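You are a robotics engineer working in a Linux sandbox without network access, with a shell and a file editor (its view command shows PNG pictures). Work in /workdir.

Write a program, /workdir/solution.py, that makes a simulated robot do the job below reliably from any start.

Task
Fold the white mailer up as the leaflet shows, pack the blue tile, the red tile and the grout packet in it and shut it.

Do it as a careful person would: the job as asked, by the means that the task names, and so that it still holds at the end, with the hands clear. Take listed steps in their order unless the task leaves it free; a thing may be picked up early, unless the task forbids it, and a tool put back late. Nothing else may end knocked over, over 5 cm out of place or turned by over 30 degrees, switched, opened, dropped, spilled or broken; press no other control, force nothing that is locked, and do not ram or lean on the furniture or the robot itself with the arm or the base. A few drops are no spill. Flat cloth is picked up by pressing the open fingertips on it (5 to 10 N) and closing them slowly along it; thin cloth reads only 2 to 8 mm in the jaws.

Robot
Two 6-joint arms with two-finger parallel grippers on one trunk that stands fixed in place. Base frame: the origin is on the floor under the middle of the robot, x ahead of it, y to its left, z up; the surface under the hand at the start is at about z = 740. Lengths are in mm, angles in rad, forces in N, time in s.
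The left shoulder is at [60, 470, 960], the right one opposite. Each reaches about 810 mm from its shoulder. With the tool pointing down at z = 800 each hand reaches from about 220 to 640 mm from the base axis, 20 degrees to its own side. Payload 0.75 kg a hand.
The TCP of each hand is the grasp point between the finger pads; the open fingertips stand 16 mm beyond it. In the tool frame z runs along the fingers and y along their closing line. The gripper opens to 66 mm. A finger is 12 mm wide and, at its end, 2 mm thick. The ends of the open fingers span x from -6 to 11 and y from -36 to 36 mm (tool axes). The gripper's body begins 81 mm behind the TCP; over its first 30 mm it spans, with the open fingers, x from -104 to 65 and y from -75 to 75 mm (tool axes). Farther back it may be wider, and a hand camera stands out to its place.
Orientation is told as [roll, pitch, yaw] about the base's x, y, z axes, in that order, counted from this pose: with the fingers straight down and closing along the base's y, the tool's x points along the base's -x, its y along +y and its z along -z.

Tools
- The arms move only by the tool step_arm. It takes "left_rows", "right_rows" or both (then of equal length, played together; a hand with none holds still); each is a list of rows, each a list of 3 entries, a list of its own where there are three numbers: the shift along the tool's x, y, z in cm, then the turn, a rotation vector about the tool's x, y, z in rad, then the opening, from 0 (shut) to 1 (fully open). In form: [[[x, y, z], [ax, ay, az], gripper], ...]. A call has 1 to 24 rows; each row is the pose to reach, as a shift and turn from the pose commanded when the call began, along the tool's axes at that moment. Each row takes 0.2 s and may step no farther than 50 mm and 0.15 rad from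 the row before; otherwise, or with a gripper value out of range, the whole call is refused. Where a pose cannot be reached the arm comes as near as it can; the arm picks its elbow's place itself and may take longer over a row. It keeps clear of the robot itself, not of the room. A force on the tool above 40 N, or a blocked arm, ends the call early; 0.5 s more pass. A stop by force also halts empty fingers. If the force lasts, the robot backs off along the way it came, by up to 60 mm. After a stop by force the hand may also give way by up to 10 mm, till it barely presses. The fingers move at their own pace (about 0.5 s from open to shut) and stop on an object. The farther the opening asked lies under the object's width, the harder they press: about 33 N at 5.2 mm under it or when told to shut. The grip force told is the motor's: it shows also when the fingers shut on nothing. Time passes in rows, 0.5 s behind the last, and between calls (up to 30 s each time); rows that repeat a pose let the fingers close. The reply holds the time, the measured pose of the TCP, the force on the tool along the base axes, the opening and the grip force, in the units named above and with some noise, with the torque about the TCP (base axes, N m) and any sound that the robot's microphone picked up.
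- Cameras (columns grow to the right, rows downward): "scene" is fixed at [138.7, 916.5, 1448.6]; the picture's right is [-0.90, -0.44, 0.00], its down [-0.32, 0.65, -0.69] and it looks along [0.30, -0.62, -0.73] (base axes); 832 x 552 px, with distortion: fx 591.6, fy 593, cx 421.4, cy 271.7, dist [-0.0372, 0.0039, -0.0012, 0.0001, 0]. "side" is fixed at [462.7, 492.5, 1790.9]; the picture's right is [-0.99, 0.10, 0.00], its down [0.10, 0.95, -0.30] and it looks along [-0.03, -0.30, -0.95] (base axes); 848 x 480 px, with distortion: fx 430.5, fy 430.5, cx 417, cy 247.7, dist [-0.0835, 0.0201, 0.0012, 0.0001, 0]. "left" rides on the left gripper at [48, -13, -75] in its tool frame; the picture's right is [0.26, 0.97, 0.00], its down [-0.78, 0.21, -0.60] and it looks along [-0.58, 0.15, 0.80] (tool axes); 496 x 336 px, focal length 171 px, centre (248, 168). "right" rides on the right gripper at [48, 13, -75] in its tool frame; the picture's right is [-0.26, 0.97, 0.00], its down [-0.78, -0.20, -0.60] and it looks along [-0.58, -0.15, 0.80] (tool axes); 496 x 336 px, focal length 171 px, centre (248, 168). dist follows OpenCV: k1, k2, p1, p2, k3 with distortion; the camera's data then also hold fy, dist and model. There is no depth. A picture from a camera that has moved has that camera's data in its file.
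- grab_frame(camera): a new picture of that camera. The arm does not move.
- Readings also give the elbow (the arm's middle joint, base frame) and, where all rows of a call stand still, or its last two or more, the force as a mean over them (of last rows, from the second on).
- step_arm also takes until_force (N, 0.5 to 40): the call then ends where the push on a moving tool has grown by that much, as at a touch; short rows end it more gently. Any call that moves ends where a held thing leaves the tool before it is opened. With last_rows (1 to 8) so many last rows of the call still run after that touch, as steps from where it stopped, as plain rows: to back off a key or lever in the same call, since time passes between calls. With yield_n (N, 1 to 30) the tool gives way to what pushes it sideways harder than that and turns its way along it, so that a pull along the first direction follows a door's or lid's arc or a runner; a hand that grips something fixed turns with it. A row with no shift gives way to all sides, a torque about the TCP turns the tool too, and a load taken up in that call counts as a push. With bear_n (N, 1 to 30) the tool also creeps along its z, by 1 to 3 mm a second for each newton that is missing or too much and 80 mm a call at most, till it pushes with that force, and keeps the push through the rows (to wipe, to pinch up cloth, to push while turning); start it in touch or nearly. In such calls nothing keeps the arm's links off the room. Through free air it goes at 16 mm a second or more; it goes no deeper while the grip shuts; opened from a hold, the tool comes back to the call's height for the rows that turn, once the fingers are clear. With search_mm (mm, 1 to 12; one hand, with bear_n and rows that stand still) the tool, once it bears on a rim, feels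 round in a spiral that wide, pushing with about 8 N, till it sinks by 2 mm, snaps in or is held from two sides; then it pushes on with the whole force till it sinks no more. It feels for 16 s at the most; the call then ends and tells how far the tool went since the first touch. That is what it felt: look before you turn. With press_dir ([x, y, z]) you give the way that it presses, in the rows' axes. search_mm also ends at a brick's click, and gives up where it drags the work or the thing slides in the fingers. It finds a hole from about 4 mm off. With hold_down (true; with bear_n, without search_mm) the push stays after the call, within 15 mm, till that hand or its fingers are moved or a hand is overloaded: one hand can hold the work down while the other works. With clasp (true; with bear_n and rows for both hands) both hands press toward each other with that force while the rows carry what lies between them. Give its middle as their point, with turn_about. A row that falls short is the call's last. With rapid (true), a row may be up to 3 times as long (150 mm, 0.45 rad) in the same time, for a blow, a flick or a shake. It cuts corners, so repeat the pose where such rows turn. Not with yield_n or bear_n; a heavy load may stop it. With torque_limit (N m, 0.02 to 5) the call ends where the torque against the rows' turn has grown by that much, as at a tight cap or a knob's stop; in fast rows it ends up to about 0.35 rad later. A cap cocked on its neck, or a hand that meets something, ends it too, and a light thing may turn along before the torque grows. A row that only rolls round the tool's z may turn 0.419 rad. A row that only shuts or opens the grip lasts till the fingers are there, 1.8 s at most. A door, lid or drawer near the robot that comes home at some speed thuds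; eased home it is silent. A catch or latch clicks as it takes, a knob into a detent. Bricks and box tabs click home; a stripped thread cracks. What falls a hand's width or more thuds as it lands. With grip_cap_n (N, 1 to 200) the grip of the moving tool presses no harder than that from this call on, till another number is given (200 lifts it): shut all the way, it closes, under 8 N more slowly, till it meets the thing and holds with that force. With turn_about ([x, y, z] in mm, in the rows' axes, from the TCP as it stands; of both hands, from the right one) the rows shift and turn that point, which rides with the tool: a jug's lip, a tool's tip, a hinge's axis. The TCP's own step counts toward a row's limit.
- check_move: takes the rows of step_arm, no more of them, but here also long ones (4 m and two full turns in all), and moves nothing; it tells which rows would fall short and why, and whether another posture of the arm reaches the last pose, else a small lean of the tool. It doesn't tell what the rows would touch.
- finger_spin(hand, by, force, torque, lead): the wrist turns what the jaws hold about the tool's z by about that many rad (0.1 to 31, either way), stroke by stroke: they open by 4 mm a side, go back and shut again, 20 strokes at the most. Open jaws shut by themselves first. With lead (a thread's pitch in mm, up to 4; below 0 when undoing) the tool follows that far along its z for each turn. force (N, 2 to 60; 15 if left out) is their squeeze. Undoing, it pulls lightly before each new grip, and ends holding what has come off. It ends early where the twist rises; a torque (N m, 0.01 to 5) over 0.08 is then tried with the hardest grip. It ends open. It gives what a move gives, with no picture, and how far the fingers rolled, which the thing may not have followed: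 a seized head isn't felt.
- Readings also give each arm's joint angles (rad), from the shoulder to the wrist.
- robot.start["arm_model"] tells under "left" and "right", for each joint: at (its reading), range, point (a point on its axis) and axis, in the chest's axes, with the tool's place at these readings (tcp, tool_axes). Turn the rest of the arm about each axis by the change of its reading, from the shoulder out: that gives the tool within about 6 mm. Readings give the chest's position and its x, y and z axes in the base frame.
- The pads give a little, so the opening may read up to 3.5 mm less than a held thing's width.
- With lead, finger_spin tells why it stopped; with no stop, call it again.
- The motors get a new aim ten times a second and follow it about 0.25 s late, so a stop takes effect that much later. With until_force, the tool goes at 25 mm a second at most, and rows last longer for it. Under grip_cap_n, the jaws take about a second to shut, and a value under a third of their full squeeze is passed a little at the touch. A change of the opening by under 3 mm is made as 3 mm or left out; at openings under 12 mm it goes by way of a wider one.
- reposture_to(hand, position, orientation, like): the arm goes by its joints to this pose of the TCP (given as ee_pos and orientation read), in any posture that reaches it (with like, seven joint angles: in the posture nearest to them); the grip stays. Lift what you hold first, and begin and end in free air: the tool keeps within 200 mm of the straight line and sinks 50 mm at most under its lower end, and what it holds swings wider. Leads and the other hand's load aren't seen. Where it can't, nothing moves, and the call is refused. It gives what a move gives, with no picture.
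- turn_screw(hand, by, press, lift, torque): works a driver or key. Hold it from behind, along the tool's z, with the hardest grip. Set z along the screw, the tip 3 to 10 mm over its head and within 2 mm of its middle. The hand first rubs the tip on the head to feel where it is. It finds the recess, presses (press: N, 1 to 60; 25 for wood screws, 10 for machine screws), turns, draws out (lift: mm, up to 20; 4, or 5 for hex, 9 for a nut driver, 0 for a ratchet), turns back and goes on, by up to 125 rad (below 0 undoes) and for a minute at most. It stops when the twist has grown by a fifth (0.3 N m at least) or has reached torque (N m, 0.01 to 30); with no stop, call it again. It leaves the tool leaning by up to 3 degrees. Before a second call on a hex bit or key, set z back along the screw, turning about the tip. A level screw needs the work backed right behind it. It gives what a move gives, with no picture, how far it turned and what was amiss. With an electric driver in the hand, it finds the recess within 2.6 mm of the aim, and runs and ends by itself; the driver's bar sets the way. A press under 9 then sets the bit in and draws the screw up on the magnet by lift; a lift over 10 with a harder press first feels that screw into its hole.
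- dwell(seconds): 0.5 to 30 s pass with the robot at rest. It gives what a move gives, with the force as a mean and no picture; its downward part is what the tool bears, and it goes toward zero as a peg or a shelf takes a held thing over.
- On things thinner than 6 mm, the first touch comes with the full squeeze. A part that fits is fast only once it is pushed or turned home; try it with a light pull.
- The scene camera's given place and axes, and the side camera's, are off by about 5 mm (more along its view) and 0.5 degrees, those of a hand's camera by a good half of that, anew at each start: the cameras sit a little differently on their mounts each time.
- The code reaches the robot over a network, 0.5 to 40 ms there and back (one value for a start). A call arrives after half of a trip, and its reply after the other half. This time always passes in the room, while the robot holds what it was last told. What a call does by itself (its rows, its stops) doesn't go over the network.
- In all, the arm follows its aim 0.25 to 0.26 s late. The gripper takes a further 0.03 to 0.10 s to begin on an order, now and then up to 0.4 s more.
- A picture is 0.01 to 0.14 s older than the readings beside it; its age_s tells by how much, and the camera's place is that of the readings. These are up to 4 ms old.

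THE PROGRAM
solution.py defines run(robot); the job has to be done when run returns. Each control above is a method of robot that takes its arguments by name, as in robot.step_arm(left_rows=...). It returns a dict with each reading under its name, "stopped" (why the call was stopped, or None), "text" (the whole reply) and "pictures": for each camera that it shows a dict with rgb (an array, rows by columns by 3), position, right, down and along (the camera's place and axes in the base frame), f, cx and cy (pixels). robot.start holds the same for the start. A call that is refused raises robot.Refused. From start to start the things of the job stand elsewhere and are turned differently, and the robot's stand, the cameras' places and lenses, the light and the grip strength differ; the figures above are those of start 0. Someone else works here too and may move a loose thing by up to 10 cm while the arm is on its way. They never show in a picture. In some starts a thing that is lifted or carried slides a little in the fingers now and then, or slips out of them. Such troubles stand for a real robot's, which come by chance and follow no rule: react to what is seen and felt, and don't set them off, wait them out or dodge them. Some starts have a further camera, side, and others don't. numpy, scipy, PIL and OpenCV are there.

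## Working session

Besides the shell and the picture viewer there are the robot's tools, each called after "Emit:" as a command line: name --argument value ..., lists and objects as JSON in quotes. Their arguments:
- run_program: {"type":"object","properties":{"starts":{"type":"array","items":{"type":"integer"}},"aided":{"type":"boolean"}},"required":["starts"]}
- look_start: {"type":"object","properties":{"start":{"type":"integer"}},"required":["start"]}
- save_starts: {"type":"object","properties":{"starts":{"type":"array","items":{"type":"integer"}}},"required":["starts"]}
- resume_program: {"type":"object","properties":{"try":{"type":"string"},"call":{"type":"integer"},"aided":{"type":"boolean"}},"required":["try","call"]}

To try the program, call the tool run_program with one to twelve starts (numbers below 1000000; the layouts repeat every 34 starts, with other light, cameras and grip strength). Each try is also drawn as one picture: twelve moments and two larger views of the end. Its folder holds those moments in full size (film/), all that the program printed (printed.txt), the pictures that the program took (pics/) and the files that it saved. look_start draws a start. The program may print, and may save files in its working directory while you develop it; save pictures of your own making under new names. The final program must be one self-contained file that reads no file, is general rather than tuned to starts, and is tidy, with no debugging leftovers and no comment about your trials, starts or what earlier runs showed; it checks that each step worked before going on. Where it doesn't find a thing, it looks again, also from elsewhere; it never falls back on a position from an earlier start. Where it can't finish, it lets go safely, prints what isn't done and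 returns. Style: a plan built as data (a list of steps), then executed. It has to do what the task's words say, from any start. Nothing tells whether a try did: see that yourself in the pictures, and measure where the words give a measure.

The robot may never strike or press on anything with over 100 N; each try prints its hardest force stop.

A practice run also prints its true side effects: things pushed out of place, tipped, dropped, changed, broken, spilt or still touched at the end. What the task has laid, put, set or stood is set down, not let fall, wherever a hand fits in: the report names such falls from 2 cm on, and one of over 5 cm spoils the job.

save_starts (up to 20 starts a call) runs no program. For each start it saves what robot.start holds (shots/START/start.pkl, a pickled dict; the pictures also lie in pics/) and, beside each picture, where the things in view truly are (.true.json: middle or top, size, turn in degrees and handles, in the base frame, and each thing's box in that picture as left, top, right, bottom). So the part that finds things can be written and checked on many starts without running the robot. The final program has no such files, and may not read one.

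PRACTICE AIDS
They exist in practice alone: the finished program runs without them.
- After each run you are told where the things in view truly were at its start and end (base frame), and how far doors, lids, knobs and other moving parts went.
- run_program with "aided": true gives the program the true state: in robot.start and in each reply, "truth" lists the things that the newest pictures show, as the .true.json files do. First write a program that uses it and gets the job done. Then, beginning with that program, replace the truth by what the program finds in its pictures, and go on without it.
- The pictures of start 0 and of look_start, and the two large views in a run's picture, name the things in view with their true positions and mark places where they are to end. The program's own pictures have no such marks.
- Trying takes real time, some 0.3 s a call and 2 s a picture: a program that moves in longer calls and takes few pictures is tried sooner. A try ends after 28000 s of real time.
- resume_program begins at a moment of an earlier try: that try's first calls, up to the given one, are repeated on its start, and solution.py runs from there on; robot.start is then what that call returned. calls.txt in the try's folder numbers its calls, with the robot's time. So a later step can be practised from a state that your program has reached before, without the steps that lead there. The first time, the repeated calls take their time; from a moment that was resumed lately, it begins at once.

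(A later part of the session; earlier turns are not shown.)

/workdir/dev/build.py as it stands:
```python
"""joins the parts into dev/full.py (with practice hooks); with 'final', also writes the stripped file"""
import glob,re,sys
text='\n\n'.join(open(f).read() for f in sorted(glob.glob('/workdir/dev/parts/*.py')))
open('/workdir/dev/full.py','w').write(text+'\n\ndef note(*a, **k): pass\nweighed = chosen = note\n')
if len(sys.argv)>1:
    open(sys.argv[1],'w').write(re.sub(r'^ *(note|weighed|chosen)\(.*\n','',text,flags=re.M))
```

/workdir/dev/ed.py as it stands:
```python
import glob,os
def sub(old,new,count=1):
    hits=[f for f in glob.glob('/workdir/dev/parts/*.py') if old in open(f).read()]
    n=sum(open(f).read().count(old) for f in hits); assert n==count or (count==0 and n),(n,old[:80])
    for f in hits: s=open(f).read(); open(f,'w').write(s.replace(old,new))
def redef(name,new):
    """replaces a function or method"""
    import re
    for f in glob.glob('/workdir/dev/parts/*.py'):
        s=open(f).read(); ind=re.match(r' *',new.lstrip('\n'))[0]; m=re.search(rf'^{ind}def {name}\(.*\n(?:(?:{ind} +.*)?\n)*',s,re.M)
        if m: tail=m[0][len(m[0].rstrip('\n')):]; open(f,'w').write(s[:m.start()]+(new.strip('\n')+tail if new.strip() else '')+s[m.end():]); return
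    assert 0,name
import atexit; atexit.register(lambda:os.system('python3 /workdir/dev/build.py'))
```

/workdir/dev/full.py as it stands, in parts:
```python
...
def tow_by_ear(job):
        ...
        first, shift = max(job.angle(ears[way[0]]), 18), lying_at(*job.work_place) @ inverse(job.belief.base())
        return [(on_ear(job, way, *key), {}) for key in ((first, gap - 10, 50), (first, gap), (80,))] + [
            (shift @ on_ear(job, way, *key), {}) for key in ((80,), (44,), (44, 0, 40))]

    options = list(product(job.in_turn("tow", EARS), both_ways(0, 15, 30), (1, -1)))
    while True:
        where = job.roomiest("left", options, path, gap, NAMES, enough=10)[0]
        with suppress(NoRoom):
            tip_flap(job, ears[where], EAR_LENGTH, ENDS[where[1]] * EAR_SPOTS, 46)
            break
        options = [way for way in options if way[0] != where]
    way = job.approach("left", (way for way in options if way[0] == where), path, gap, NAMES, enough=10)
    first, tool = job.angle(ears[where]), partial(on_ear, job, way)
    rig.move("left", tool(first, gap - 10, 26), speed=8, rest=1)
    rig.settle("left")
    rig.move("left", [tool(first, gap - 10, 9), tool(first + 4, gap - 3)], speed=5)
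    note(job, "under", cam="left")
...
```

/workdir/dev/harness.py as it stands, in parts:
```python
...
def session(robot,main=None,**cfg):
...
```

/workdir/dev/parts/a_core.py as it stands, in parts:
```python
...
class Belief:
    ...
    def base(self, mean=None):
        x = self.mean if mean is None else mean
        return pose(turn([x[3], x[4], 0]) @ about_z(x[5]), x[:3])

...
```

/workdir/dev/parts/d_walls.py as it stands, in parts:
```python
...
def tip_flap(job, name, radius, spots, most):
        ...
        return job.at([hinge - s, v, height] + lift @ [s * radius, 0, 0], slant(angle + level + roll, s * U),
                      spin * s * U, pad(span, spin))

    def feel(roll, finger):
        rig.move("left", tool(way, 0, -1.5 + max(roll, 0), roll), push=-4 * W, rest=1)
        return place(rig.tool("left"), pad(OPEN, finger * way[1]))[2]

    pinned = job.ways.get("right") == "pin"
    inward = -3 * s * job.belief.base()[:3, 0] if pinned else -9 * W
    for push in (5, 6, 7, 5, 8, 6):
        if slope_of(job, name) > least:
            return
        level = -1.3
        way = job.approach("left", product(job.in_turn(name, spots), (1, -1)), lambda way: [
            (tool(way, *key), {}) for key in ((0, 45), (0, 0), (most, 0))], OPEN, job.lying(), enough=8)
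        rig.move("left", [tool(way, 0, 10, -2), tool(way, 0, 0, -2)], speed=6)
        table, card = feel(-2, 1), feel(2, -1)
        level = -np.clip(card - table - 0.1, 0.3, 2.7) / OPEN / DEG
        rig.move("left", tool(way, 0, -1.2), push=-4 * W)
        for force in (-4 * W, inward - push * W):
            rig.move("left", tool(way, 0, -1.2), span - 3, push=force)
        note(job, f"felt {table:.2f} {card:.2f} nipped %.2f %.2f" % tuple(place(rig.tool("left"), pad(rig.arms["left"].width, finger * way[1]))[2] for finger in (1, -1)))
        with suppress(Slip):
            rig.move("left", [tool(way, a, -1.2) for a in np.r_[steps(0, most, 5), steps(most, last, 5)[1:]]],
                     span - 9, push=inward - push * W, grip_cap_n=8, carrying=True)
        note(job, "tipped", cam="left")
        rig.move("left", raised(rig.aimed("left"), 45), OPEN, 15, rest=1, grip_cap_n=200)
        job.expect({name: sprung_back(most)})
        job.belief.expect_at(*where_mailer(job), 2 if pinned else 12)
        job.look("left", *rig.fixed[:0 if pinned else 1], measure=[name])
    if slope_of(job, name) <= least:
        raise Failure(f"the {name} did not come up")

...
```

```bash
cd /workdir/dev; cat parts/b_job.py; cat harness.py; cat ../last
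```

```text
# --------------------------------------------------------------------- job

U, V, W = np.eye(3)


def compass(bearing):
    return np.array([np.cos(bearing * DEG), np.sin(bearing * DEG), 0])


def slant(angle, towards):
    """The direction that leans from straight down towards another by so many degrees."""
    return np.sin(angle * DEG) * np.asarray(towards) - np.cos(angle * DEG) * W


def steps(first, last, size):
    return np.linspace(first, last, int(np.ceil(abs(last - first) / size)) + 1)


def between(keys, size):
    """Key rows of numbers with further rows between them, no number changing by more than size."""
    keys = np.array(keys, float)
    return np.concatenate([keys[:1]] + [np.linspace(a, b, int(np.abs((b - a) / size).max()) + 2)[1:]
                                        for a, b in zip(keys, keys[1:])])


def both_ways(*angles):
    return [s * angle for angle in angles for s in (1, -1) if angle or s > 0]


def raised(frame, height):
    return pose(None, height * W) @ frame


def lying_at(x, y, yaw, height=0.0):
    return pose(about_z(yaw), [x, y, TABLE + height])


def pad(opening, side=1):
    """The inner edge of one fingertip."""
    return TIP + [0, side * opening / 2, 0]


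def hovering(position, tilt=0, bearing=0, spin=0):
    """The pose of a hand that is spun about the vertical and then leans towards a bearing."""
    rotation = turn(tilt * DEG * compass(bearing - 90)) @ about_z(spin * DEG) @ DOWN
    return pose(rotation, np.add(position, TABLE * W) - rotation @ TIP)


PARKED = {"left": hovering([330, 520, 170]), "right": hovering([310, -290, 190])}


class Job:
    """What is known of the work, and the means of looking at it and getting at it."""

    def __init__(self, robot):
        self.rig = Rig(robot)
        self.belief = self.rig.belief
        self.cameras = (*self.rig.arms, *self.rig.fixed)
        self.things, self.ways, self.tries = {}, {}, Counter()
        self.leaflet = np.zeros((0, 3))
        self.calibrated, self.locked = set(), set()
        self.work_place = self.board_home = self.board_aside = None
        self.lid_home = False

    def angle(self, crease):
        return self.belief.angles()[crease]

    def expect(self, angles, spread=5.0):
        for crease, angle in angles.items():
            self.belief.expect(crease, angle, spread)

    def look(self, *cameras, measure=()):
        """Looks at the mailer (with all cameras if none is named), and tells how far it is from where it was."""
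        belief, cameras = self.belief, cameras or self.cameras
        views, mean, cov = [self.rig.view(name) for name in cameras], belief.mean.copy(), belief.cov.copy()
        for radius in (0, 40, 120):
            if radius:
                views += [self.rig.view(name) for name in self.cameras if all(view.name != name for view in views)]
                belief.relocate([view for view in views if view.camera[2, 3] > TABLE + 220], radius)
            if belief.observe(views, measure):
                return np.abs(place(belief.base(mean), 100 * CUBE) - place(belief.base(), 100 * CUBE)).max()
            belief.mean, belief.cov = mean.copy(), cov.copy()
        raise Failure("the mailer does not look as it should")

    def at(self, position, pointing, closing, point=TIP):
        return hand_pose(self.belief.base(), position, pointing, np.asarray(closing, float), point)

    def local(self, name, angles=()):
        """A panel's frame in the mailer's, with some creases at other angles."""
        return unfold(np.eye(4), self.belief.angles() | dict(angles))[name]

    def lying(self, *more):
        return [name for name, frame in self.belief.panels().items() if frame[2, 2] > 0.9] + list(more)

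    def obstacles(self, angles=(), without=()):
        card = card_cloud(unfold(self.belief.base(), self.belief.angles() | dict(angles)), without)
        return np.concatenate([card] + [place(frame, block(name, max(SIZES[name]) // 25 + 2))
                                        for name, frame in self.things.items() if name not in without])

    def in_turn(self, task, options):
        """Some options, starting one further on each time that a task is tried."""
        options = list(options)
        first = self.tries[task] % len(options)
        self.tries[task] += 1
        return options[first:] + options[:first]

    def roomiest(self, hand, options, path, opening, without=(), shared=None, enough=20.0):
        """The option whose path (poses, each with the creases' angles then) keeps farthest from all else.

        The other arm counts only for the first few poses, if their number is given as shared."""
        other, clouds, best = self.rig.cloud(OTHER[hand]), None, (0.0, None)
        for option in options:
            poses, angles = zip(*path(option))
            clouds = clouds or [np.r_[self.obstacles(a, without), other[:0 if shared and k >= shared else None]]
                                for k, a in enumerate(angles)]
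            rows, room = self.rig.posture(hand, poses)
            weighed(self, hand, option, room, rows, opening, poses, clouds)
            if room > best[0]:
                room = min(room, *(self.rig.gap(hand, q, opening, cloud) for q, cloud in zip(rows, clouds)))
                best = max(best, (room, option), key=lambda pair: pair[0])
            if best[0] >= enough:
                break
        chosen(best)
        if best[1] is None:
            raise NoRoom(f"the {hand} hand has no room to work")
        return best[1]

    def approach(self, hand, options, path, opening, without=(), shared=None, enough=20.0):
        """Picks the roomiest option and takes the hand to the start of its path, again if the mailer has moved."""
        options = list(options)
        for _ in range(3):
            option = self.roomiest(hand, options, path, opening, without, shared, enough)
            poses = [tool for tool, _ in path(option)]
            self.go(hand, poses[0], opening, 2, poses[1:])
            if self.look(hand) < 15:
                return option
        raise Failure("the mailer does not stay in its place")

    def go(self, hand, target, opening=None, rest=0, then=()):
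        self.rig.travel(hand, target, opening, self.obstacles(), rest, then)

    def back_off(self, hand, distance, lift=0, opening=None):
        self.rig.move(hand, raised(self.rig.aimed(hand), lift) @ pose(None, -distance * W), opening, 15)

    def park(self, hand):
        if np.abs(self.rig.aimed(hand) - PARKED[hand]).max() > 20:
            self.go(hand, PARKED[hand], OPEN)
"""practice wrapper: logging, marks for resuming; the program itself (full.py) never sees the truth"""
import os; os.environ.setdefault('OMP_NUM_THREADS','1')
import pickle,glob,copy,traceback,time,sys,json
import full
from full import *
np.set_printoptions(precision=1,suppress=True,linewidth=200,legacy='1.25')
LONG={'front wall':'front','back wall':'back','lid':'lid','tuck flap':'tuck'}
for s in SIDES: LONG.update({f'{s} outer wall':f'{s} outer',f'{s} wall top':f'{s} rim',f'{s} inner wall':f'{s} inner',f'{s} lid wing':f'{s} wing',f'{s} front ear':f'{s} front ear',f'{s} back ear':f'{s} back ear'})
def short(n): return ''.join(w[0] for w in n.split()) if ' ' in n else n[:1].upper()
def fmt(a,lo=1.5): return ' '.join(f'{short(k)}={a[k]:.0f}' for k in CREASES if k in a and abs(a[k])>lo)
class Proxy:
    def __init__(s,robot):
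        s.rb=robot; s.start=robot.start; s.Refused=robot.Refused; s.n=0; s.th={}; s.when={}; s.told={}; s.f=open('log.txt','w'); s.log=[]; s.marks={}; s.r=robot.start; s.moved=0; s.take(s.r); s.t0=time.time()
    def take(s,r):
        for t in r.get('truth') or []: s.th[t['name']]=t; s.when[t['name']]=s.n
    def p(s,*a): print(*a,file=s.f,flush=True)
    def __getattr__(s,name):
        if name.startswith('_'): raise AttributeError(name)
        def call(**k):
            r=getattr(s.rb,name)(**k); s.n+=1; s.take(r)
            if name!='grab_frame': s.r=r; s.moved=s.n
            for l in r['text'].split('\n'):
                if l and not l.startswith(('left_','right_','chest','time_s','taken','left joints','right joints','stops so')): s.p('  >',s.n,l[:150])
            return r
        return call
    def angles(s): return {LONG[n[13:]]:t['now'] for n,t in s.th.items() if n[13:] in LONG and s.when.get(n,-1)>=s.moved}
H=None
def say(*a): H.p(H.n,*a)
def truth():
    """what has truly changed since it was last told"""
    m=H.th.get('white mailer')
    if m is None: return ''
    now={**{short(k):v for k,v in H.angles().items()},'x':m['centre'][0],'y':m['centre'][1],'yaw':m['yaw'],'tilt':m['tilt']}
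    new={k:v for k,v in now.items() if abs(v-H.told.get(k,0))>1.6}; H.told.update(new)
    return '| '+' '.join(f'{k}={v:.0f}' for k,v in new.items())
def wrong(job):
    A=H.angles(); a=job.belief.angles(); m=H.th.get('white mailer'); out=[]
    for k,v in A.items():
        if 'rim' in k: continue
        e=a[k]
        if 'inner' in k: r=k.replace('inner','rim'); e+=a[r]; v+=A.get(r,v)
        if abs(e-v)>4: out.append(f'{short(k)}~{e:.0f}/{v:.0f}')
    if m and np.linalg.norm(d:=job.belief.mean[:2]-m['centre'][:2]-H.__dict__.get('off',0))>4: out.append('d~%.0f,%.0f'%tuple(d)); H.off=H.__dict__.get('off',0)+d
    return ' '.join(out)
def note(job,tag,hand='left',cam=None,point=TIP,thing=None):
    rig=job.rig
    if thing:
        name,f=thing; t=H.th.get(name); yaw=np.arctan2(f[1,0],f[0,0])/DEG
        return say(tag,name[:4],'%.0f %.0f %.0f %.0f'%(*f[:3,3],yaw),'| err %.0f %.0f %.0f yaw %.0f tilt %.0f'%(*(f[:3,3]-[*t['centre'][:2],t['foot_top_z'][0]]),(yaw-t['yaw']+90)%180-90,t['tilt']) if t else '')
    if tag.startswith(('blank','calib','route','!')): return say(tag,truth())
    if cam and CFG.get('pics',1): rig.view(cam); H.log[-1]['tag']=tag[:12]
    B=rig.belief.base()
    say(tag,hand[0].upper(),place(inverse(B),place(rig.tool(hand),point)).round().astype(int),'miss',rig.miss(hand,point)@B[:3,:3],'g',rig.arms[hand].width,'F',(np.array(H.r[hand+'_wrist_force'])@B[:3,:3]).round().astype(int),truth())
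def chosen(best):
    if best[0]<3 or CFG.get('choices'): say('chose %.0f'%best[0],best[1])
def weighed(job,hand,option,ease,rows,opening,poses,clouds):
    rig=job.rig
    if not os.environ.get('W'): return
    if rows is None:
        q=np.array([0,0,1.5,0,1.5,0]); Q=np.array([q:=rig.arms[hand].joints_for(t,job.belief.errors(hand),q) for t in poses]); return print(option,'no posture',Q[:,2].min().round(2),Q[:,3],Q[:,4],Q[:,5])
    g=np.array([rig.gap(hand,q,opening,c) for q,c in zip(rows,clouds)]); k=g.argmin(); P=clouds[k]
    if g.min()>float(os.environ['W']):
        p=P[np.argmin([rig.gap(hand,rows[k],opening,p[None]) for p in P])]; T=rig.arms[hand].true_pose(rows[k],job.belief.errors(hand))
        print(option,round(ease),g.round().astype(int),'free' if rig.gap(hand,rows[k],opening,P[:0])<=g.min() else (*place(inverse(job.belief.base()),p).astype(int).tolist(),place(inverse(T),p).astype(int).tolist()),'q5',rows[:,4])
full.note,full.chosen,full.weighed=note,chosen,weighed
CFG={}
_view,_observe,_call=Rig.view,Belief.observe,full.call
def view(rig,name,**k):
    v=_view(rig,name,**k)
    H.log.append(dict(n=H.n,tag=sys._getframe(1).f_code.co_name,cam=name,pic={a:b for a,b in v.picture.items() if a!='rgb'},q=v.q,hidden=np.packbits(v.hidden),C=v.camera,mean=rig.belief.mean.copy(),cov=np.diag(rig.belief.cov).copy(),angles=H.angles(),th={k:t for k,t in H.th.items() if k[13:] not in LONG})); return v
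def observe(b,views,creases):
    ok=_observe(b,views,creases); a=b.angles()
    for e in H.log[-len(views):]: e['after']=b.mean.copy()
    say('look' if ok else 'LOST',''.join(v.name[:1+(v.name=='side')][-1] for v in views),'%d/%d'%(b.matched.sum(),b.seen.sum()),' '.join(f'{short(k)}:{a[k]:.0f}' for k in dict.fromkeys(creases)),wrong(H.job),truth()); return ok
class Stop(Exception): pass
def call(job,f,*a):
    r=_call(job,f,*a); fr=sys._getframe(1).f_locals
    if 'step' in fr and f is not fr['step'].test[0]:
        i=[s.purpose for s in FULL_PLAN].index(fr['step'].purpose); j=FULL_PLAN[i].moves.index((f,*a)); name=' '.join([f.__name__,*map(str,a)])
        rb=job.rig.robot; job.rig.robot=None; H.marks[H.n]=(name,(i,j),H.r['time_s'],pickle.dumps(job),dict(H.th)); job.rig.robot=rb
        say('MARK',name,'t=%.0f real %.0f'%(H.r['time_s'],time.time()-H.t0))
        if name.startswith(CFG.get('stop','?')): raise Stop()
    return r
def printed(*a):
    print(*a); e=sys.exc_info()[1]
    say('PRINT',*a,'@'+' < '.join(f'{f.name}:{f.lineno}' for f in traceback.extract_tb(e.__traceback__)[:2:-1]) if e else '',truth())
    H.fails=H.__dict__.get('fails',0)+1
    if H.fails>CFG.get('fails',99): raise Stop()
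Rig.view,Belief.observe,full.call,full.print=view,observe,call,printed
FULL_PLAN=list(PLAN)
def resumed(robot):
    best=None
    for f in sorted(glob.glob('/workdir/runs/*_'+os.getcwd().rsplit('_',1)[1]+'/marks2.pkl')):
        for n,(name,ij,t,blob,th) in pickle.load(open(f,'rb')).items():
            if abs(t-robot.start['time_s'])<12:
                job=pickle.loads(blob)
                d=sum(np.linalg.norm(a.forward(a.q)[:3,3]-robot.start[h+'_ee_pos']) for h,a in job.rig.arms.items())+abs(t-robot.start['time_s'])*.3
                if best is None or d<=best[0]: best=(d,name,ij,n,job,th,f)
    d,name,ij,H.n,job,th,f=best; H.th={**th,**H.th}; job.rig.robot=H; say('resumed',f[14:-11],name,round(d,1))
    for a in job.rig.arms.values(): a.read(robot.start)
    return job,ij
def session(robot,main=None,**cfg):
    global H
    H=Proxy(robot); CFG.update(cfg)
    try:
        if robot.start['time_s']>.5:
            job,(i,j)=resumed(robot); rest=FULL_PLAN[i].moves[j+1:]; asked=[]
            def test(job): asked.append(1); return len(asked)>1 and _call(job,*FULL_PLAN[i].test)
            first=[Step(FULL_PLAN[i].purpose,(test,),rest)]+FULL_PLAN[i+1:]; through=full.work_through
            def once(job):
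                full.PLAN=first; full.work_through=through
                try: s=through(job); return FULL_PLAN[i] if s is first[0] else s
                finally: full.PLAN=FULL_PLAN
            full.work_through=once
        else: job=Job(H)
        H.job=job
        if main: main(job)
        else:
            def made(robot): full.Job=Job; return job
            full.Job=made; full.run(H)
        say('END',fmt(job.belief.angles()),truth())
    except Stop: say('STOP')
    except Exception as e: H.p('  File "',' < '.join(f'{f.name}:{f.lineno}' for f in traceback.extract_tb(e.__traceback__)[:0:-1]),repr(e))
    finally: pickle.dump(H.log,open('log.pkl','wb')); pickle.dump(H.marks,open('marks2.pkl','wb'))
# ---- offline helpers
def rundir(run):
    r,_,s=str(run).partition(':'); return sorted(glob.glob(f'/workdir/runs/{"*" if r in "-" else "%03d"%int(r)}_start{s or "*"}'))[-1]
def load(run):
    d=rundir(run); L=pickle.load(open(d+'/log.pkl','rb')); F=sorted(glob.glob(d+'/pics/*.png'),key=lambda f:int(os.path.basename(f).split('_')[0]))[-len(L):]
    for e,f in zip(L,F): assert e['cam'] in f; e['file']=f
    return L
def marks(run): return pickle.load(open(rundir(run)+'/marks2.pkl','rb'))
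def job_at(run,n): M=marks(run); return pickle.loads(M[max([k for k in M if k<=n] or [min(M)])][3])
def viewof(e):
    p=dict(e['pic'],rgb=cv2.imread(e['file'])[:,:,::-1].copy()); s=p['rgb'].shape[:2]; v=View(e['cam'],p,e['q']); v.hidden=np.unpackbits(e['hidden'])[:s[0]*s[1]].reshape(s)>0; v.camera=e['C']; return v
def overlay(e,mean=None,sc=1.):
    v=viewof(e); im=cv2.resize(v.picture['rgb'][:,:,::-1],None,fx=sc,fy=sc,interpolation=cv2.INTER_CUBIC)
    i,X,px,n,kind,w=visible_marks(v,e['C'],Belief(None).panels(e.get('after',e['mean']) if mean is None else mean))
    for q,k in zip(px,kind): cv2.circle(im,tuple(int(a) for a in ((q+.5)*sc-.5)*16),16,[(0,0,255),(0,200,0),(0,255,255)][k],-1,cv2.LINE_AA,4)
    return im
def tile(ims,cols,name='sheet'):
    ims=ims+[ims[0]*0]*(-len(ims)%cols); cv2.imwrite(f'/workdir/view/{name}.png',np.vstack([np.hstack(ims[i:i+cols]) for i in range(0,len(ims),cols)]))
def start(n):
    s=pickle.load(open(f'/workdir/shots/{n}/start.pkl','rb')); th={}
    for f in glob.glob(f'/workdir/shots/{n}/pics/*.true.json'):
        for t in json.load(open(f))['things']: th[t['name']]=t
    return s,th
#!/bin/bash
# last [RUN] : tails of the logs;  N lines, G grep pattern, S start
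r=${1:-$(ls /workdir/runs | tail -1 | cut -c1-3)}; date +%H:%M
for d in /workdir/runs/$(printf %03d $((10#$r)))_start${S:-*}; do echo "== ${d##*/}"; grep -E "${G:-.}" $d/log.txt | grep -vE "${X:-^$}" | tail -${N:-12} | sed -E 's/  +/ /g; s/\[ /[/g; s/ \| *$//' | cut -c1-${C:-170}; done
```

```bash
cd /workdir; for r in 68 69 70; do G="nipped|tipped|stop|force|PRINT|route" N=60 ./last $r | grep -v "^$" | awk '/==/{c=0} {c++; if(c<9) print}' ; done | cut -c1-175
```

```text
23:37
== 068_start18
55 felt 739.25 741.43 nipped 739.55 741.42 L [-121 -88 1] miss [-0. -0. -1.] g 56.1 F [2 -4 9]
57 tipped L [-118 -87 14] miss [1.1 -0.8 -1.4] g 53.7 F [-2 -5 7] | lfe=27
74 route [366.8 373.3 -112.3] to [345. 285. -94.]
78 route [350.5 290.8 -93.8] to [345. 285. -94.]
123 felt 739.41 741.09 nipped 739.53 741.19 L [-122 88 1] miss [1. -0.1 -1. ] g 56.7 F [-1 -3 11]
125 tipped L [-121 90 12] miss [2.3 -1.7 -1.3] g 54.0 F [-2 6 2] | lbe=25
140 felt 739.14 741.17 nipped 739.46 741.14 L [122 88 1] miss [-0.9 -0.5 -1.4] g 55.8 F [-4 -7 7]
== 068_start20
43 felt 739.04 741.23 nipped 739.60 741.34 L [-121 88 0] miss [-0.1 0.3 -0.7] g 54.2 F [4 4 -3] | y=216
45 tipped L [-116 90 12] miss [-1.5 -2.1 0.8] g 48.6 F [6 6 2] | x=404 y=213
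57 felt 739.34 741.25 nipped 739.38 741.16 L [-120 78 0] miss [-0.7 0.1 -0.7] g 54.9 F [7 6 -2] | x=414 y=204
59 tipped L [-116 80 13] miss [-1.5 -1.6 0.2] g 49.0 F [7 5 3] | x=417 y=201
71 felt 739.15 741.19 nipped 739.70 741.25 L [-121 101 0] miss [0.3 -0.7 -0.7] g 54.9 F [5 4 -2]
73 tipped L [-116 103 14] miss [-1.7 -2.7 -1.4] g 50.0 F [7 6 7] | lbe=26 x=429 y=191
90 route [434.9 186.5 -58.5] to [360. 260. -94.]
== 068_start21
42 felt 739.32 741.39 nipped 739.46 741.13 L [-120 -87 0] miss [-0.6 -0.8 -0.7] g 56.2 F [2 -7 17] | y=221
44 tipped L [-116 -86 13] miss [-1.4 -1.9 -0. ] g 49.8 F [0 5 2] | lfe=9
60 route [343.5 215.7 -126. ] to [360. 260. -94.]
64 route [361.7 261.2 -95.3] to [360. 260. -94.]
109 felt 738.95 741.14 nipped 739.20 740.96 L [-123 88 0] miss [2. 0.1 -0.4] g 54.2 F [0 9 -1]
111 tipped L [-121 90 13] miss [3.1 -1.8 -1.8] g 50.0 F [-1 7 4] | lbe=25
126 felt 739.13 740.71 nipped 739.45 740.80 L [121 89 1] miss [0.1 -0.8 -1.3] g 55.8 F [-5 -7 9]
== 068_start3
43 felt 739.27 741.67 nipped 739.60 741.55 L [-123 87 0] miss [1.6 0.9 -0.7] g 56.4 F [-2 -4 10]
45 tipped L [-120 88 14] miss [2.7 -0.1 -1.5] g 54.2 F [1 6 6] | lbe=28
63 route [288.2 209.5 -118.8] to [345. 255. -94.]
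103 felt 739.20 741.18 nipped 739.90 741.50 L [-121 -78 1] miss [0.2 0.1 -1.6] g 57.4 F [0 4 8]
105 tipped L [-119 -77 13] miss [0.7 -1. -1.9] g 56.0 F [-3 0 13] | lfe=24
126 felt 739.87 741.58 nipped 739.92 741.32 L [122 89 1] miss [-0.7 -0.6 -1.5] g 56.0 F [-2 -3 9]
128 tipped L [119 88 14] miss [-0.8 0.5 -2.5] g 51.2 F [-3 -9 13] | rbe=25 x=346 y=256
== 068_start32
47 felt 739.29 740.90 nipped 739.60 741.14 L [-121 -88 0] miss [-0.3 -0.2 -1. ] g 58.1 F [-1 0 16]
49 tipped L [-119 -87 14] miss [1.5 -0.9 -1.6] g 54.1 F [-2 2 12] | lfe=28
65 route [380.6 291.1 -94.7] to [355. 275. -94.]
69 route [361.7 277.8 -94.2] to [355. 275. -94.]
114 felt 739.07 740.89 nipped 739.28 740.77 L [-122 88 0] miss [1.3 0.5 -0.6] g 55.1 F [-1 4 9]
116 tipped L [-119 89 12] miss [1.2 -0.9 -1.3] g 54.1 F [-1 5 3] | lbe=25
131 felt 739.46 741.55 nipped 739.57 741.46 L [122 90 1] miss [-1.1 -1.6 -1.6] g 55.8 F [-3 -5 8]
== 068_start5
43 felt 739.67 741.92 nipped 740.20 742.09 L [-121 -87 1] miss [0.1 -0.7 -1.5] g 55.0 F [0 4 4] | y=222
45 tipped L [-119 -87 15] miss [1.2 -0.7 -1.7] g 53.0 F [0 4 9] | lfe=27
60 route [389.6 217.7 -90.5] to [360. 260. -94.]
105 felt 739.43 741.46 nipped 739.83 741.60 L [-121 87 1] miss [0.3 0.9 -1.4] g 55.8 F [1 8 0]
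107 tipped L [-119 90 13] miss [0.7 -2.1 -2. ] g 53.4 F [-2 6 4] | lbe=25
122 felt 740.04 741.47 nipped 740.38 741.67 L [121 90 2] miss [0.3 -1.6 -2.6] g 56.6 F [-7 -10 11]
124 tipped L [120 89 15] miss [-1.5 -0.8 -4.2] g 49.5 F [-4 -12 16] | rbe=25 x=359
23:37
== 069_start1
43 felt 739.44 740.92 nipped 740.07 741.36 L [-121 -87 1] miss [0.4 -0.7 -1.5] g 56.8 F [0 -2 16]
 > 44 stopped in row 17 (left hand): the held thing left the tool; the commanded pose is now the measured one
47 tipped L [-117 -88 13] miss [0.9 2.8 5.3] g 47.9 F [2 4 -8] | lfe=13
64 route [395.8 315.8 -89.7] to [360. 260. -94.]
68 route [365.4 265.8 -94. ] to [360. 260. -94.]
113 felt 739.30 741.15 nipped 739.71 741.21 L [-122 88 1] miss [1.5 0.1 -1.2] g 54.4 F [1 5 2]
115 tipped L [-120 90 13] miss [2.1 -1.7 -1.9] g 52.0 F [-1 5 2] | lbe=25
== 069_start16
55 felt 739.69 741.62 nipped 739.85 741.50 L [-121 -87 1] miss [-0.3 -1.2 -1.2] g 55.1 F [2 6 3]
57 tipped L [-117 -86 13] miss [-0.6 -1.8 -0.2] g 47.9 F [2 6 4]
66 felt 739.55 741.44 nipped 740.18 741.82 L [-121 -78 1] miss [-0.1 -0.4 -1.6] g 54.4 F [2 5 -1]
68 tipped L [-117 -77 15] miss [0. -1.2 -2.1] g 52.7 F [3 3 12] | lfe=37
84 route [454.8 339.1 -75.1] to [350. 280. -94.]
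88 route [362.9 288.6 -93.4] to [350. 280. -94.]
98 PRINT Could not slide the mailer between the hands: it did not come out as it should @
== 069_start20
43 felt 739.24 741.25 nipped 739.74 741.28 L [-121 88 0] miss [0.4 0.2 -0.9] g 54.2 F [5 6 -4] | y=216
45 tipped L [-115 90 12] miss [-2.5 -1.9 0.5] g 48.3 F [7 7 3] | x=406 y=211
57 felt 739.20 741.18 nipped 739.60 741.21 L [-121 78 0] miss [-0.2 0.1 -0.7] g 54.2 F [5 4 -2]
59 tipped L [-116 80 12] miss [-1.6 -1.5 0.6] g 48.3 F [6 4 3] | x=418 y=199
71 felt 739.02 741.08 nipped 739.53 741.25 L [-122 99 0] miss [0.5 0.8 -0.6] g 54.6 F [6 6 -2]
73 tipped L [-115 102 12] miss [-2. -1.8 0.8] g 48.6 F [8 5 4] | x=432 y=187
85 felt 739.33 741.40 nipped 739.87 741.50 L [-121 71 1] miss [-0.5 0.9 -1. ] g 54.6 F [5 4 -3] | x=444 y=177
== 069_start21
42 felt 739.28 741.24 nipped 739.49 741.34 L [-121 -87 1] miss [-0.1 -1.1 -1. ] g 56.0 F [2 -8 15]
44 tipped L [-116 -87 13] miss [-1.7 -1.2 0.3] g 48.5 F [0 6 1]
53 felt 739.16 741.27 nipped 739.62 741.41 L [-122 -78 1] miss [0.9 -0.2 -1.2] g 55.8 F [1 -4 10]
55 tipped L [-117 -78 12] miss [-0.4 0.4 0.4] g 48.8 F [-1 7 0]
64 felt 739.32 741.58 nipped 739.46 741.38 L [-123 -99 1] miss [1.6 -0.8 -1.1] g 56.2 F [1 -8 9]
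66 tipped L [-120 -99 15] miss [2.5 -0.8 -1.6] g 54.0 F [-3 3 6] | lfe=27
81 route [336. 208.7 -125.1] to [360. 260. -94.]
== 069_start32
47 felt 739.55 740.94 nipped 739.95 741.26 L [-121 -88 1] miss [-0.3 -0.2 -1.3] g 58.1 F [-1 0 16]
49 tipped L [-119 -87 14] miss [1.2 -1. -1.6] g 54.7 F [-2 0 13] | lfe=27
65 route [379.7 290.3 -95.4] to [350. 280. -94.]
69 route [358.5 283.5 -93.4] to [350. 280. -94.]
114 felt 739.18 741.13 nipped 739.70 741.31 L [-121 88 1] miss [0.1 0.3 -1.1] g 56.8 F [0 2 11]
116 tipped L [-119 89 13] miss [1. -1.2 -1.5] g 54.4 F [-1 5 3] | lbe=25
131 felt 739.42 741.54 nipped 739.71 741.64 L [122 89 1] miss [-1. -1. -1.7] g 55.1 F [-5 -7 9]
== 069_start5
43 felt 739.82 742.01 nipped 740.18 742.11 L [-122 -88 1] miss [0.5 -0.3 -1.6] g 55.0 F [1 3 3] | y=222
45 tipped L [-118 -87 15] miss [1.1 -0.8 -2. ] g 53.0 F [1 1 10] | lfe=27
60 route [389.3 215.9 -90.6] to [360. 260. -94.]
64 route [366.7 258.6 -93.2] to [360. 260. -94.]
109 felt 739.78 741.52 nipped 740.22 741.78 L [-122 88 1] miss [0.9 0.3 -1.7] g 55.4 F [-1 4 2]
111 tipped L [-119 90 13] miss [0.7 -1.8 -1.9] g 53.8 F [-1 7 3] | lbe=25
126 felt 739.96 741.87 nipped 739.88 741.52 L [122 89 2] miss [-0.8 -1.1 -2.1] g 56.2 F [-6 -8 11]
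23:37
== 070_start0
56 felt 739.26 741.14 nipped 739.80 741.41 L [-121 88 1] miss [0.5 -0.1 -1.1] g 54.9 F [1 3 6]
58 tipped L [-117 91 13] miss [-0.9 -2.7 0.1] g 49.2 F [1 4 10] | lbe=5 x=352
75 route [355.2 353.9 -58.9] to [345. 285. -94.]
116 felt 739.16 741.31 nipped 739.28 741.32 L [-122 -87 1] miss [0.8 -1.1 -1.3] g 56.2 F [-5 0 20]
118 tipped L [-119 -86 13] miss [1.3 -1.6 -1.9] g 55.5 F [-5 1 14] | lfe=24
140 felt 739.80 741.44 nipped 739.84 741.36 L [122 89 1] miss [-0.9 -1.1 -1.8] g 56.0 F [-1 -6 10]
142 tipped L [122 89 15] miss [-3.4 -0.6 -3.8] g 49.0 F [1 -7 11] | rbe=26
== 070_start16
53 felt 739.50 741.67 nipped 739.83 741.69 L [-122 -87 1] miss [0.5 -1.1 -1.2] g 54.4 F [-1 6 11]
 > 54 stopped in row 13 (left hand): the force on the tool passed its limit at 40 N (the readings are from after the stop); the commanded pose is now the me
56 PRINT Could not slide the mailer between the hands: stopped in row 13 (left hand): the force on the tool passed its limit at 40 N (the readings are from after the stop
== 070_start2
44 felt 739.38 741.22 nipped 739.71 741.37 L [-121 -72 1] miss [0.3 0.4 -1.1] g 54.4 F [1 0 9] | y=253
 > 45 stopped in row 11 (left hand): the held thing left the tool; the commanded pose is now the measured one
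48 tipped L [-116 -71 16] miss [1.7 2.2 4.9] g 47.5 F [3 4 -8] | lfe=5
59 felt 739.21 741.43 nipped 739.57 741.46 L [-121 -72 1] miss [0.5 -0.1 -0.9] g 55.1 F [1 4 7]
 > 60 stopped in row 12 (left hand): the force on the tool passed its limit at 40 N (the readings are from after the stop); the commanded pose is now the me
62 PRINT Could not slide the mailer between the hands: stopped in row 12 (left hand): the force on the tool passed its limit at 40 N (the readings are from after the stop
== 070_start20
44 felt 739.08 741.15 nipped 739.51 741.16 L [-122 88 0] miss [0.7 0.4 -0.6] g 54.2 F [5 5 5] | y=216
46 tipped L [-113 91 12] miss [-4.6 -2.8 0.9] g 49.0 F [6 6 7] | lbe=6 x=403
63 route [411.2 208.6 -61.5] to [360. 260. -94.]
104 felt 739.05 741.02 nipped 739.35 740.99 L [-121 -88 1] miss [0.4 0. -1. ] g 56.3 F [-3 1 6]
106 tipped L [-119 -87 13] miss [1. -0.6 -1.5] g 55.3 F [-4 0 14] | lfe=24
128 felt 739.29 740.82 nipped 739.76 741.23 L [120 89 1] miss [0.5 -0.7 -1.8] g 56.0 F [4 -1 9] | x=354 y=262
130 tipped L [120 89 14] miss [-1.4 -0.5 -3.2] g 49.7 F [-1 -7 11] | rbe=26 x=352
== 070_start32
48 felt 739.42 741.01 nipped 739.85 741.24 L [-121 -88 1] miss [0.1 0.2 -1.2] g 58.5 F [0 2 24]
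 > 49 stopped in row 11 (left hand): the force on the tool passed its limit at 44 N (the readings are from after the stop); the commanded pose is now the me
51 PRINT Could not slide the mailer between the hands: stopped in row 11 (left hand): the force on the tool passed its limit at 44 N (the readings are from after the stop
== 070_start4
43 felt 739.70 741.70 nipped 739.92 741.53 L [-121 -88 1] miss [-0.2 -0.3 -1.2] g 54.2 F [0 3 17] | y=233
 > 44 stopped in row 10 (left hand): the force on the tool passed its limit at 40 N (the readings are from after the stop); the commanded pose is now the me
46 PRINT Could not slide the mailer between the hands: stopped in row 10 (left hand): the force on the tool passed its limit at 40 N (the readings are from after the stop
```

```bash
cd /workdir; for d in 070_start0 070_start20 069_start1 068_start21; do echo == $d; grep -A7 -m1 "tipped" runs/$d/log.txt | cut -c1-150; done; sed -n '/def droop/,/def true_pose/p' dev/parts/a_core.py; grep -n "^STIFFNESS\|^FRICTION\|^[A-Z_, ]* = " dev/parts/a_core.py | sed -n 1,25p | cut -c1-150
```

```text
== 070_start0
58 tipped L [-117   91   13] miss [-0.9 -2.7  0.1] g 49.2 F [ 1  4 10] | lbe=5 x=352
61 look ls 370/376 lbe:11  | lbe=12 y=355
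64 look l 177/180   | 
68 under L [-125   90   17] miss [-0.1  0.3 -1. ] g 32.0 F [-3  6 -8] | lbe=14
71 grip L [-123   91   27] miss [-0.6 -1.3 -0.3] g 0.9 F [ 1 -3  4] | lbe=38 y=353
75 look lsi 630/635 lbe:79  | lbe=79 x=354
75 route [355.2 353.9 -58.9] to [345. 285. -94.] | 
76 slid L [23 88 43] miss [ 0.4 -0.3 -0.4] g 0.8 F [-5 -6  2] | x=344 y=285 yaw=-94
== 070_start20
46 tipped L [-113   91   12] miss [-4.6 -2.8  0.9] g 49.0 F [6 6 7] | lbe=6 x=403
49 look ls 420/421 lbe:12  | lbe=12 x=408 y=210
52 look l 168/174   | 
56 under L [-126   91   16] miss [ 0.9 -0.6 -0.3] g 31.8 F [-3 -5  5] | 
59 grip L [-123   90   27] miss [-0.5  0.3 -0.5] g 0.7 F [2 3 3] | lbe=40 y=208
63 look lsi 748/752 lbe:79  | lbe=79
63 route [411.2 208.6 -61.5] to [360. 260. -94.] | 
64 slid L [-106  110   42] miss [-0.1  1.   0.2] g 0.7 F [-6 -7  2] | x=356 y=260 yaw=-94
== 069_start1
47 tipped L [-117  -88   13] miss [0.9 2.8 5.3] g 47.9 F [ 2  4 -8] | lfe=13
49 look l 174/174 lfe:13  | y=317
51 look l 243/245   | 
57 under L [-125  -90   18] miss [ 0.4 -0.2 -1.1] g 32.0 F [-4  5 -7] | lfe=15
60 grip L [-123  -90   26] miss [-0.3  0.  -0.2] g 1.0 F [ 2 -4  6] | lfe=37 x=392 y=314
64 look lsi 660/661 lfe:78  | lfe=78
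64 route [395.8 315.8 -89.7] to [360. 260. -94.] | 
65 slid L [ -58 -112   43] miss [ 2.5 -5.6 -3.6] g 0.7 F [-2  7  8] | lfe=80 x=362 y=264 yaw=-94
== 068_start21
44 tipped L [-116  -86   13] miss [-1.4 -1.9 -0. ] g 49.8 F [0 5 2] | lfe=9
46 look l 171/171 lfe:12  | lfe=12 x=338 y=218
48 look l 229/245   | 
53 under L [-125  -90   16] miss [-0.4 -0.5 -0.2] g 31.8 F [-5  6 -7] | lfe=14
56 grip L [-122  -90   27] miss [-1.1 -0.5 -1.2] g 1.0 F [ 6 -6  5] | lfe=39 x=336 y=216
60 look lsi 732/770 lfe:79  | lfe=79 x=339
60 route [ 343.5  215.7 -126. ] to [360. 260. -94.] | 
61 slid L [ -89 -140   43] miss [ 2.6 -3.4 -3.7] g 0.8 F [-6  6  5] | x=357 y=262 yaw=-95
    def droop(self, q):
        """How far the arm's weight would turn each joint against its stiffness."""
        tool, points, axes = self.links(q)
        torque = np.zeros(6)
        for mass, centre, joints in ((0.79, 0.25 * points[1] + 0.75 * points[2], 2),
                                     (0.73, 0.38 * points[2] + 0.62 * points[3], 3),
                                     (0.71, place(tool, [-10, 0, -90]), 6)):
            lever = centre - points
            torque[:joints] += 9.81e-3 * mass * (axes[:, 1] * lever[:, 0] - axes[:, 0] * lever[:, 1])[:joints]
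        return torque / STIFFNESS

    def shortfall(self, q, heading):
        """Command minus reading, for joints that last moved the given ways."""
        droop = self.droop(q)
        friction = np.array([0.0008, 0.001 + 0.48 * abs(droop[1]), 0.0065, 0.0025, 0.0025, 0.002])
        return heading * friction - droop * [0, 0.75, 0.5, 0.68, 0.2, 0.6]

    def true_pose(self, q, errors):
14:DEG = np.pi / 180
15:TABLE = 740.0
89:DOWN = np.diag([-1.0, 1.0, -1.0])
90:TIP = np.array([3.0, 0.0, 16.0])
91:OPEN = 66.0
92:OTHER = {"left": "right", "right": "left"}
93:UPPER_ARM, ELBOW_SET, FOREARM, HAND = 305.85, 0.19595, 300.0, 199.74
94:LOWER = np.array([-3.054, -1.815, 0.035, -3.054, -1.832, -3.054])
95:UPPER = np.array([3.054, 1.221, 3.106, 3.054, 2.199, 3.054])
96:STRAIGHT = 0.12
97:STIFFNESS = np.array([80.0, 265.0, 227.0, 78.0, 37.0, 10.4])
99:ARM_SPREAD = np.r_[[4] * 3, [0.5 * DEG] * 3, np.array([0.7, 0.7, 1, 2.5, 2.5, 2.5]) * DEG,
102:FINGER = [(16, -1.8, 7.8, 2.3), (-10, -11.6, 13, 13.6), (-34, -20.6, 17.5, 23), (-44, -24.3, 24, 26),
104:FINGER_EDGES = [((-2.92, 0.32, 12.95), (-24.67, 6.47, -45)), ((8.21, 3.44, 13.92), (13.04, 13.79, -10)),
109:BODY = np.array([((-8, 0, -96), (32, 80, 17)), ((-8, 0, -160), (36, 42, 55)), ((-75, 0, -115), (40, 26, 30)),
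111:CUBE = np.array([(x, y, z) for x in (-1, 1) for y in (-1, 1) for z in (-1, 1)])
112:STAND_FRONT, STAND_TOP, FOOT = 175.0, 840.0, 103.0
273:FALLING, STEP, GROOVE = range(3)
275:REACHES, WIDE_REACHES = (10, 7, 5, 3.5, 2.5, 2.5), (24, 16, 12, 8, 6, 4, 3, 2.5)
349:CARD = 1.6
350:HALF_LENGTH, HALF_WIDTH, HEIGHT = 95.75, 61.0, 68.0
351:EAR_HINGE, WING_HINGE, LID_LENGTH = 93.4, 87.5, 119.2
352:SIDES = {"right": 1, "left": -1}
353:ENDS = {"front": -1, "back": 1}
387:PANELS = cut_blank()
```

```bash
cd /workdir/dev; cat > t.py <<'E'
from ed import *
sub('''    inward = -3 * s * job.belief.base()[:3, 0] if pinned else -9 * W
''','''    inward = -3 * s * job.belief.base()[:3, 0] if pinned else -TUNE[1] * W
''')
sub('''push=inward - push * W, grip_cap_n=8, carrying=True)''','''push=inward - push * W, grip_cap_n=8 if pinned else TUNE[0], carrying=True)''')
sub('''EAR_SPOTS, 46)''','''EAR_SPOTS, 42)''')
E
python3 t.py
cat > exp.py <<'E'
from harness import *
def run(robot):
    k=int(os.getcwd().rsplit('start',1)[1])//34
    full.TUNE=[(5,4),(3,4),(2,4)][k%3]
    session(robot,fails=0,stop='slide_mailer',pics=0)
E
```

```text
(no output)
```

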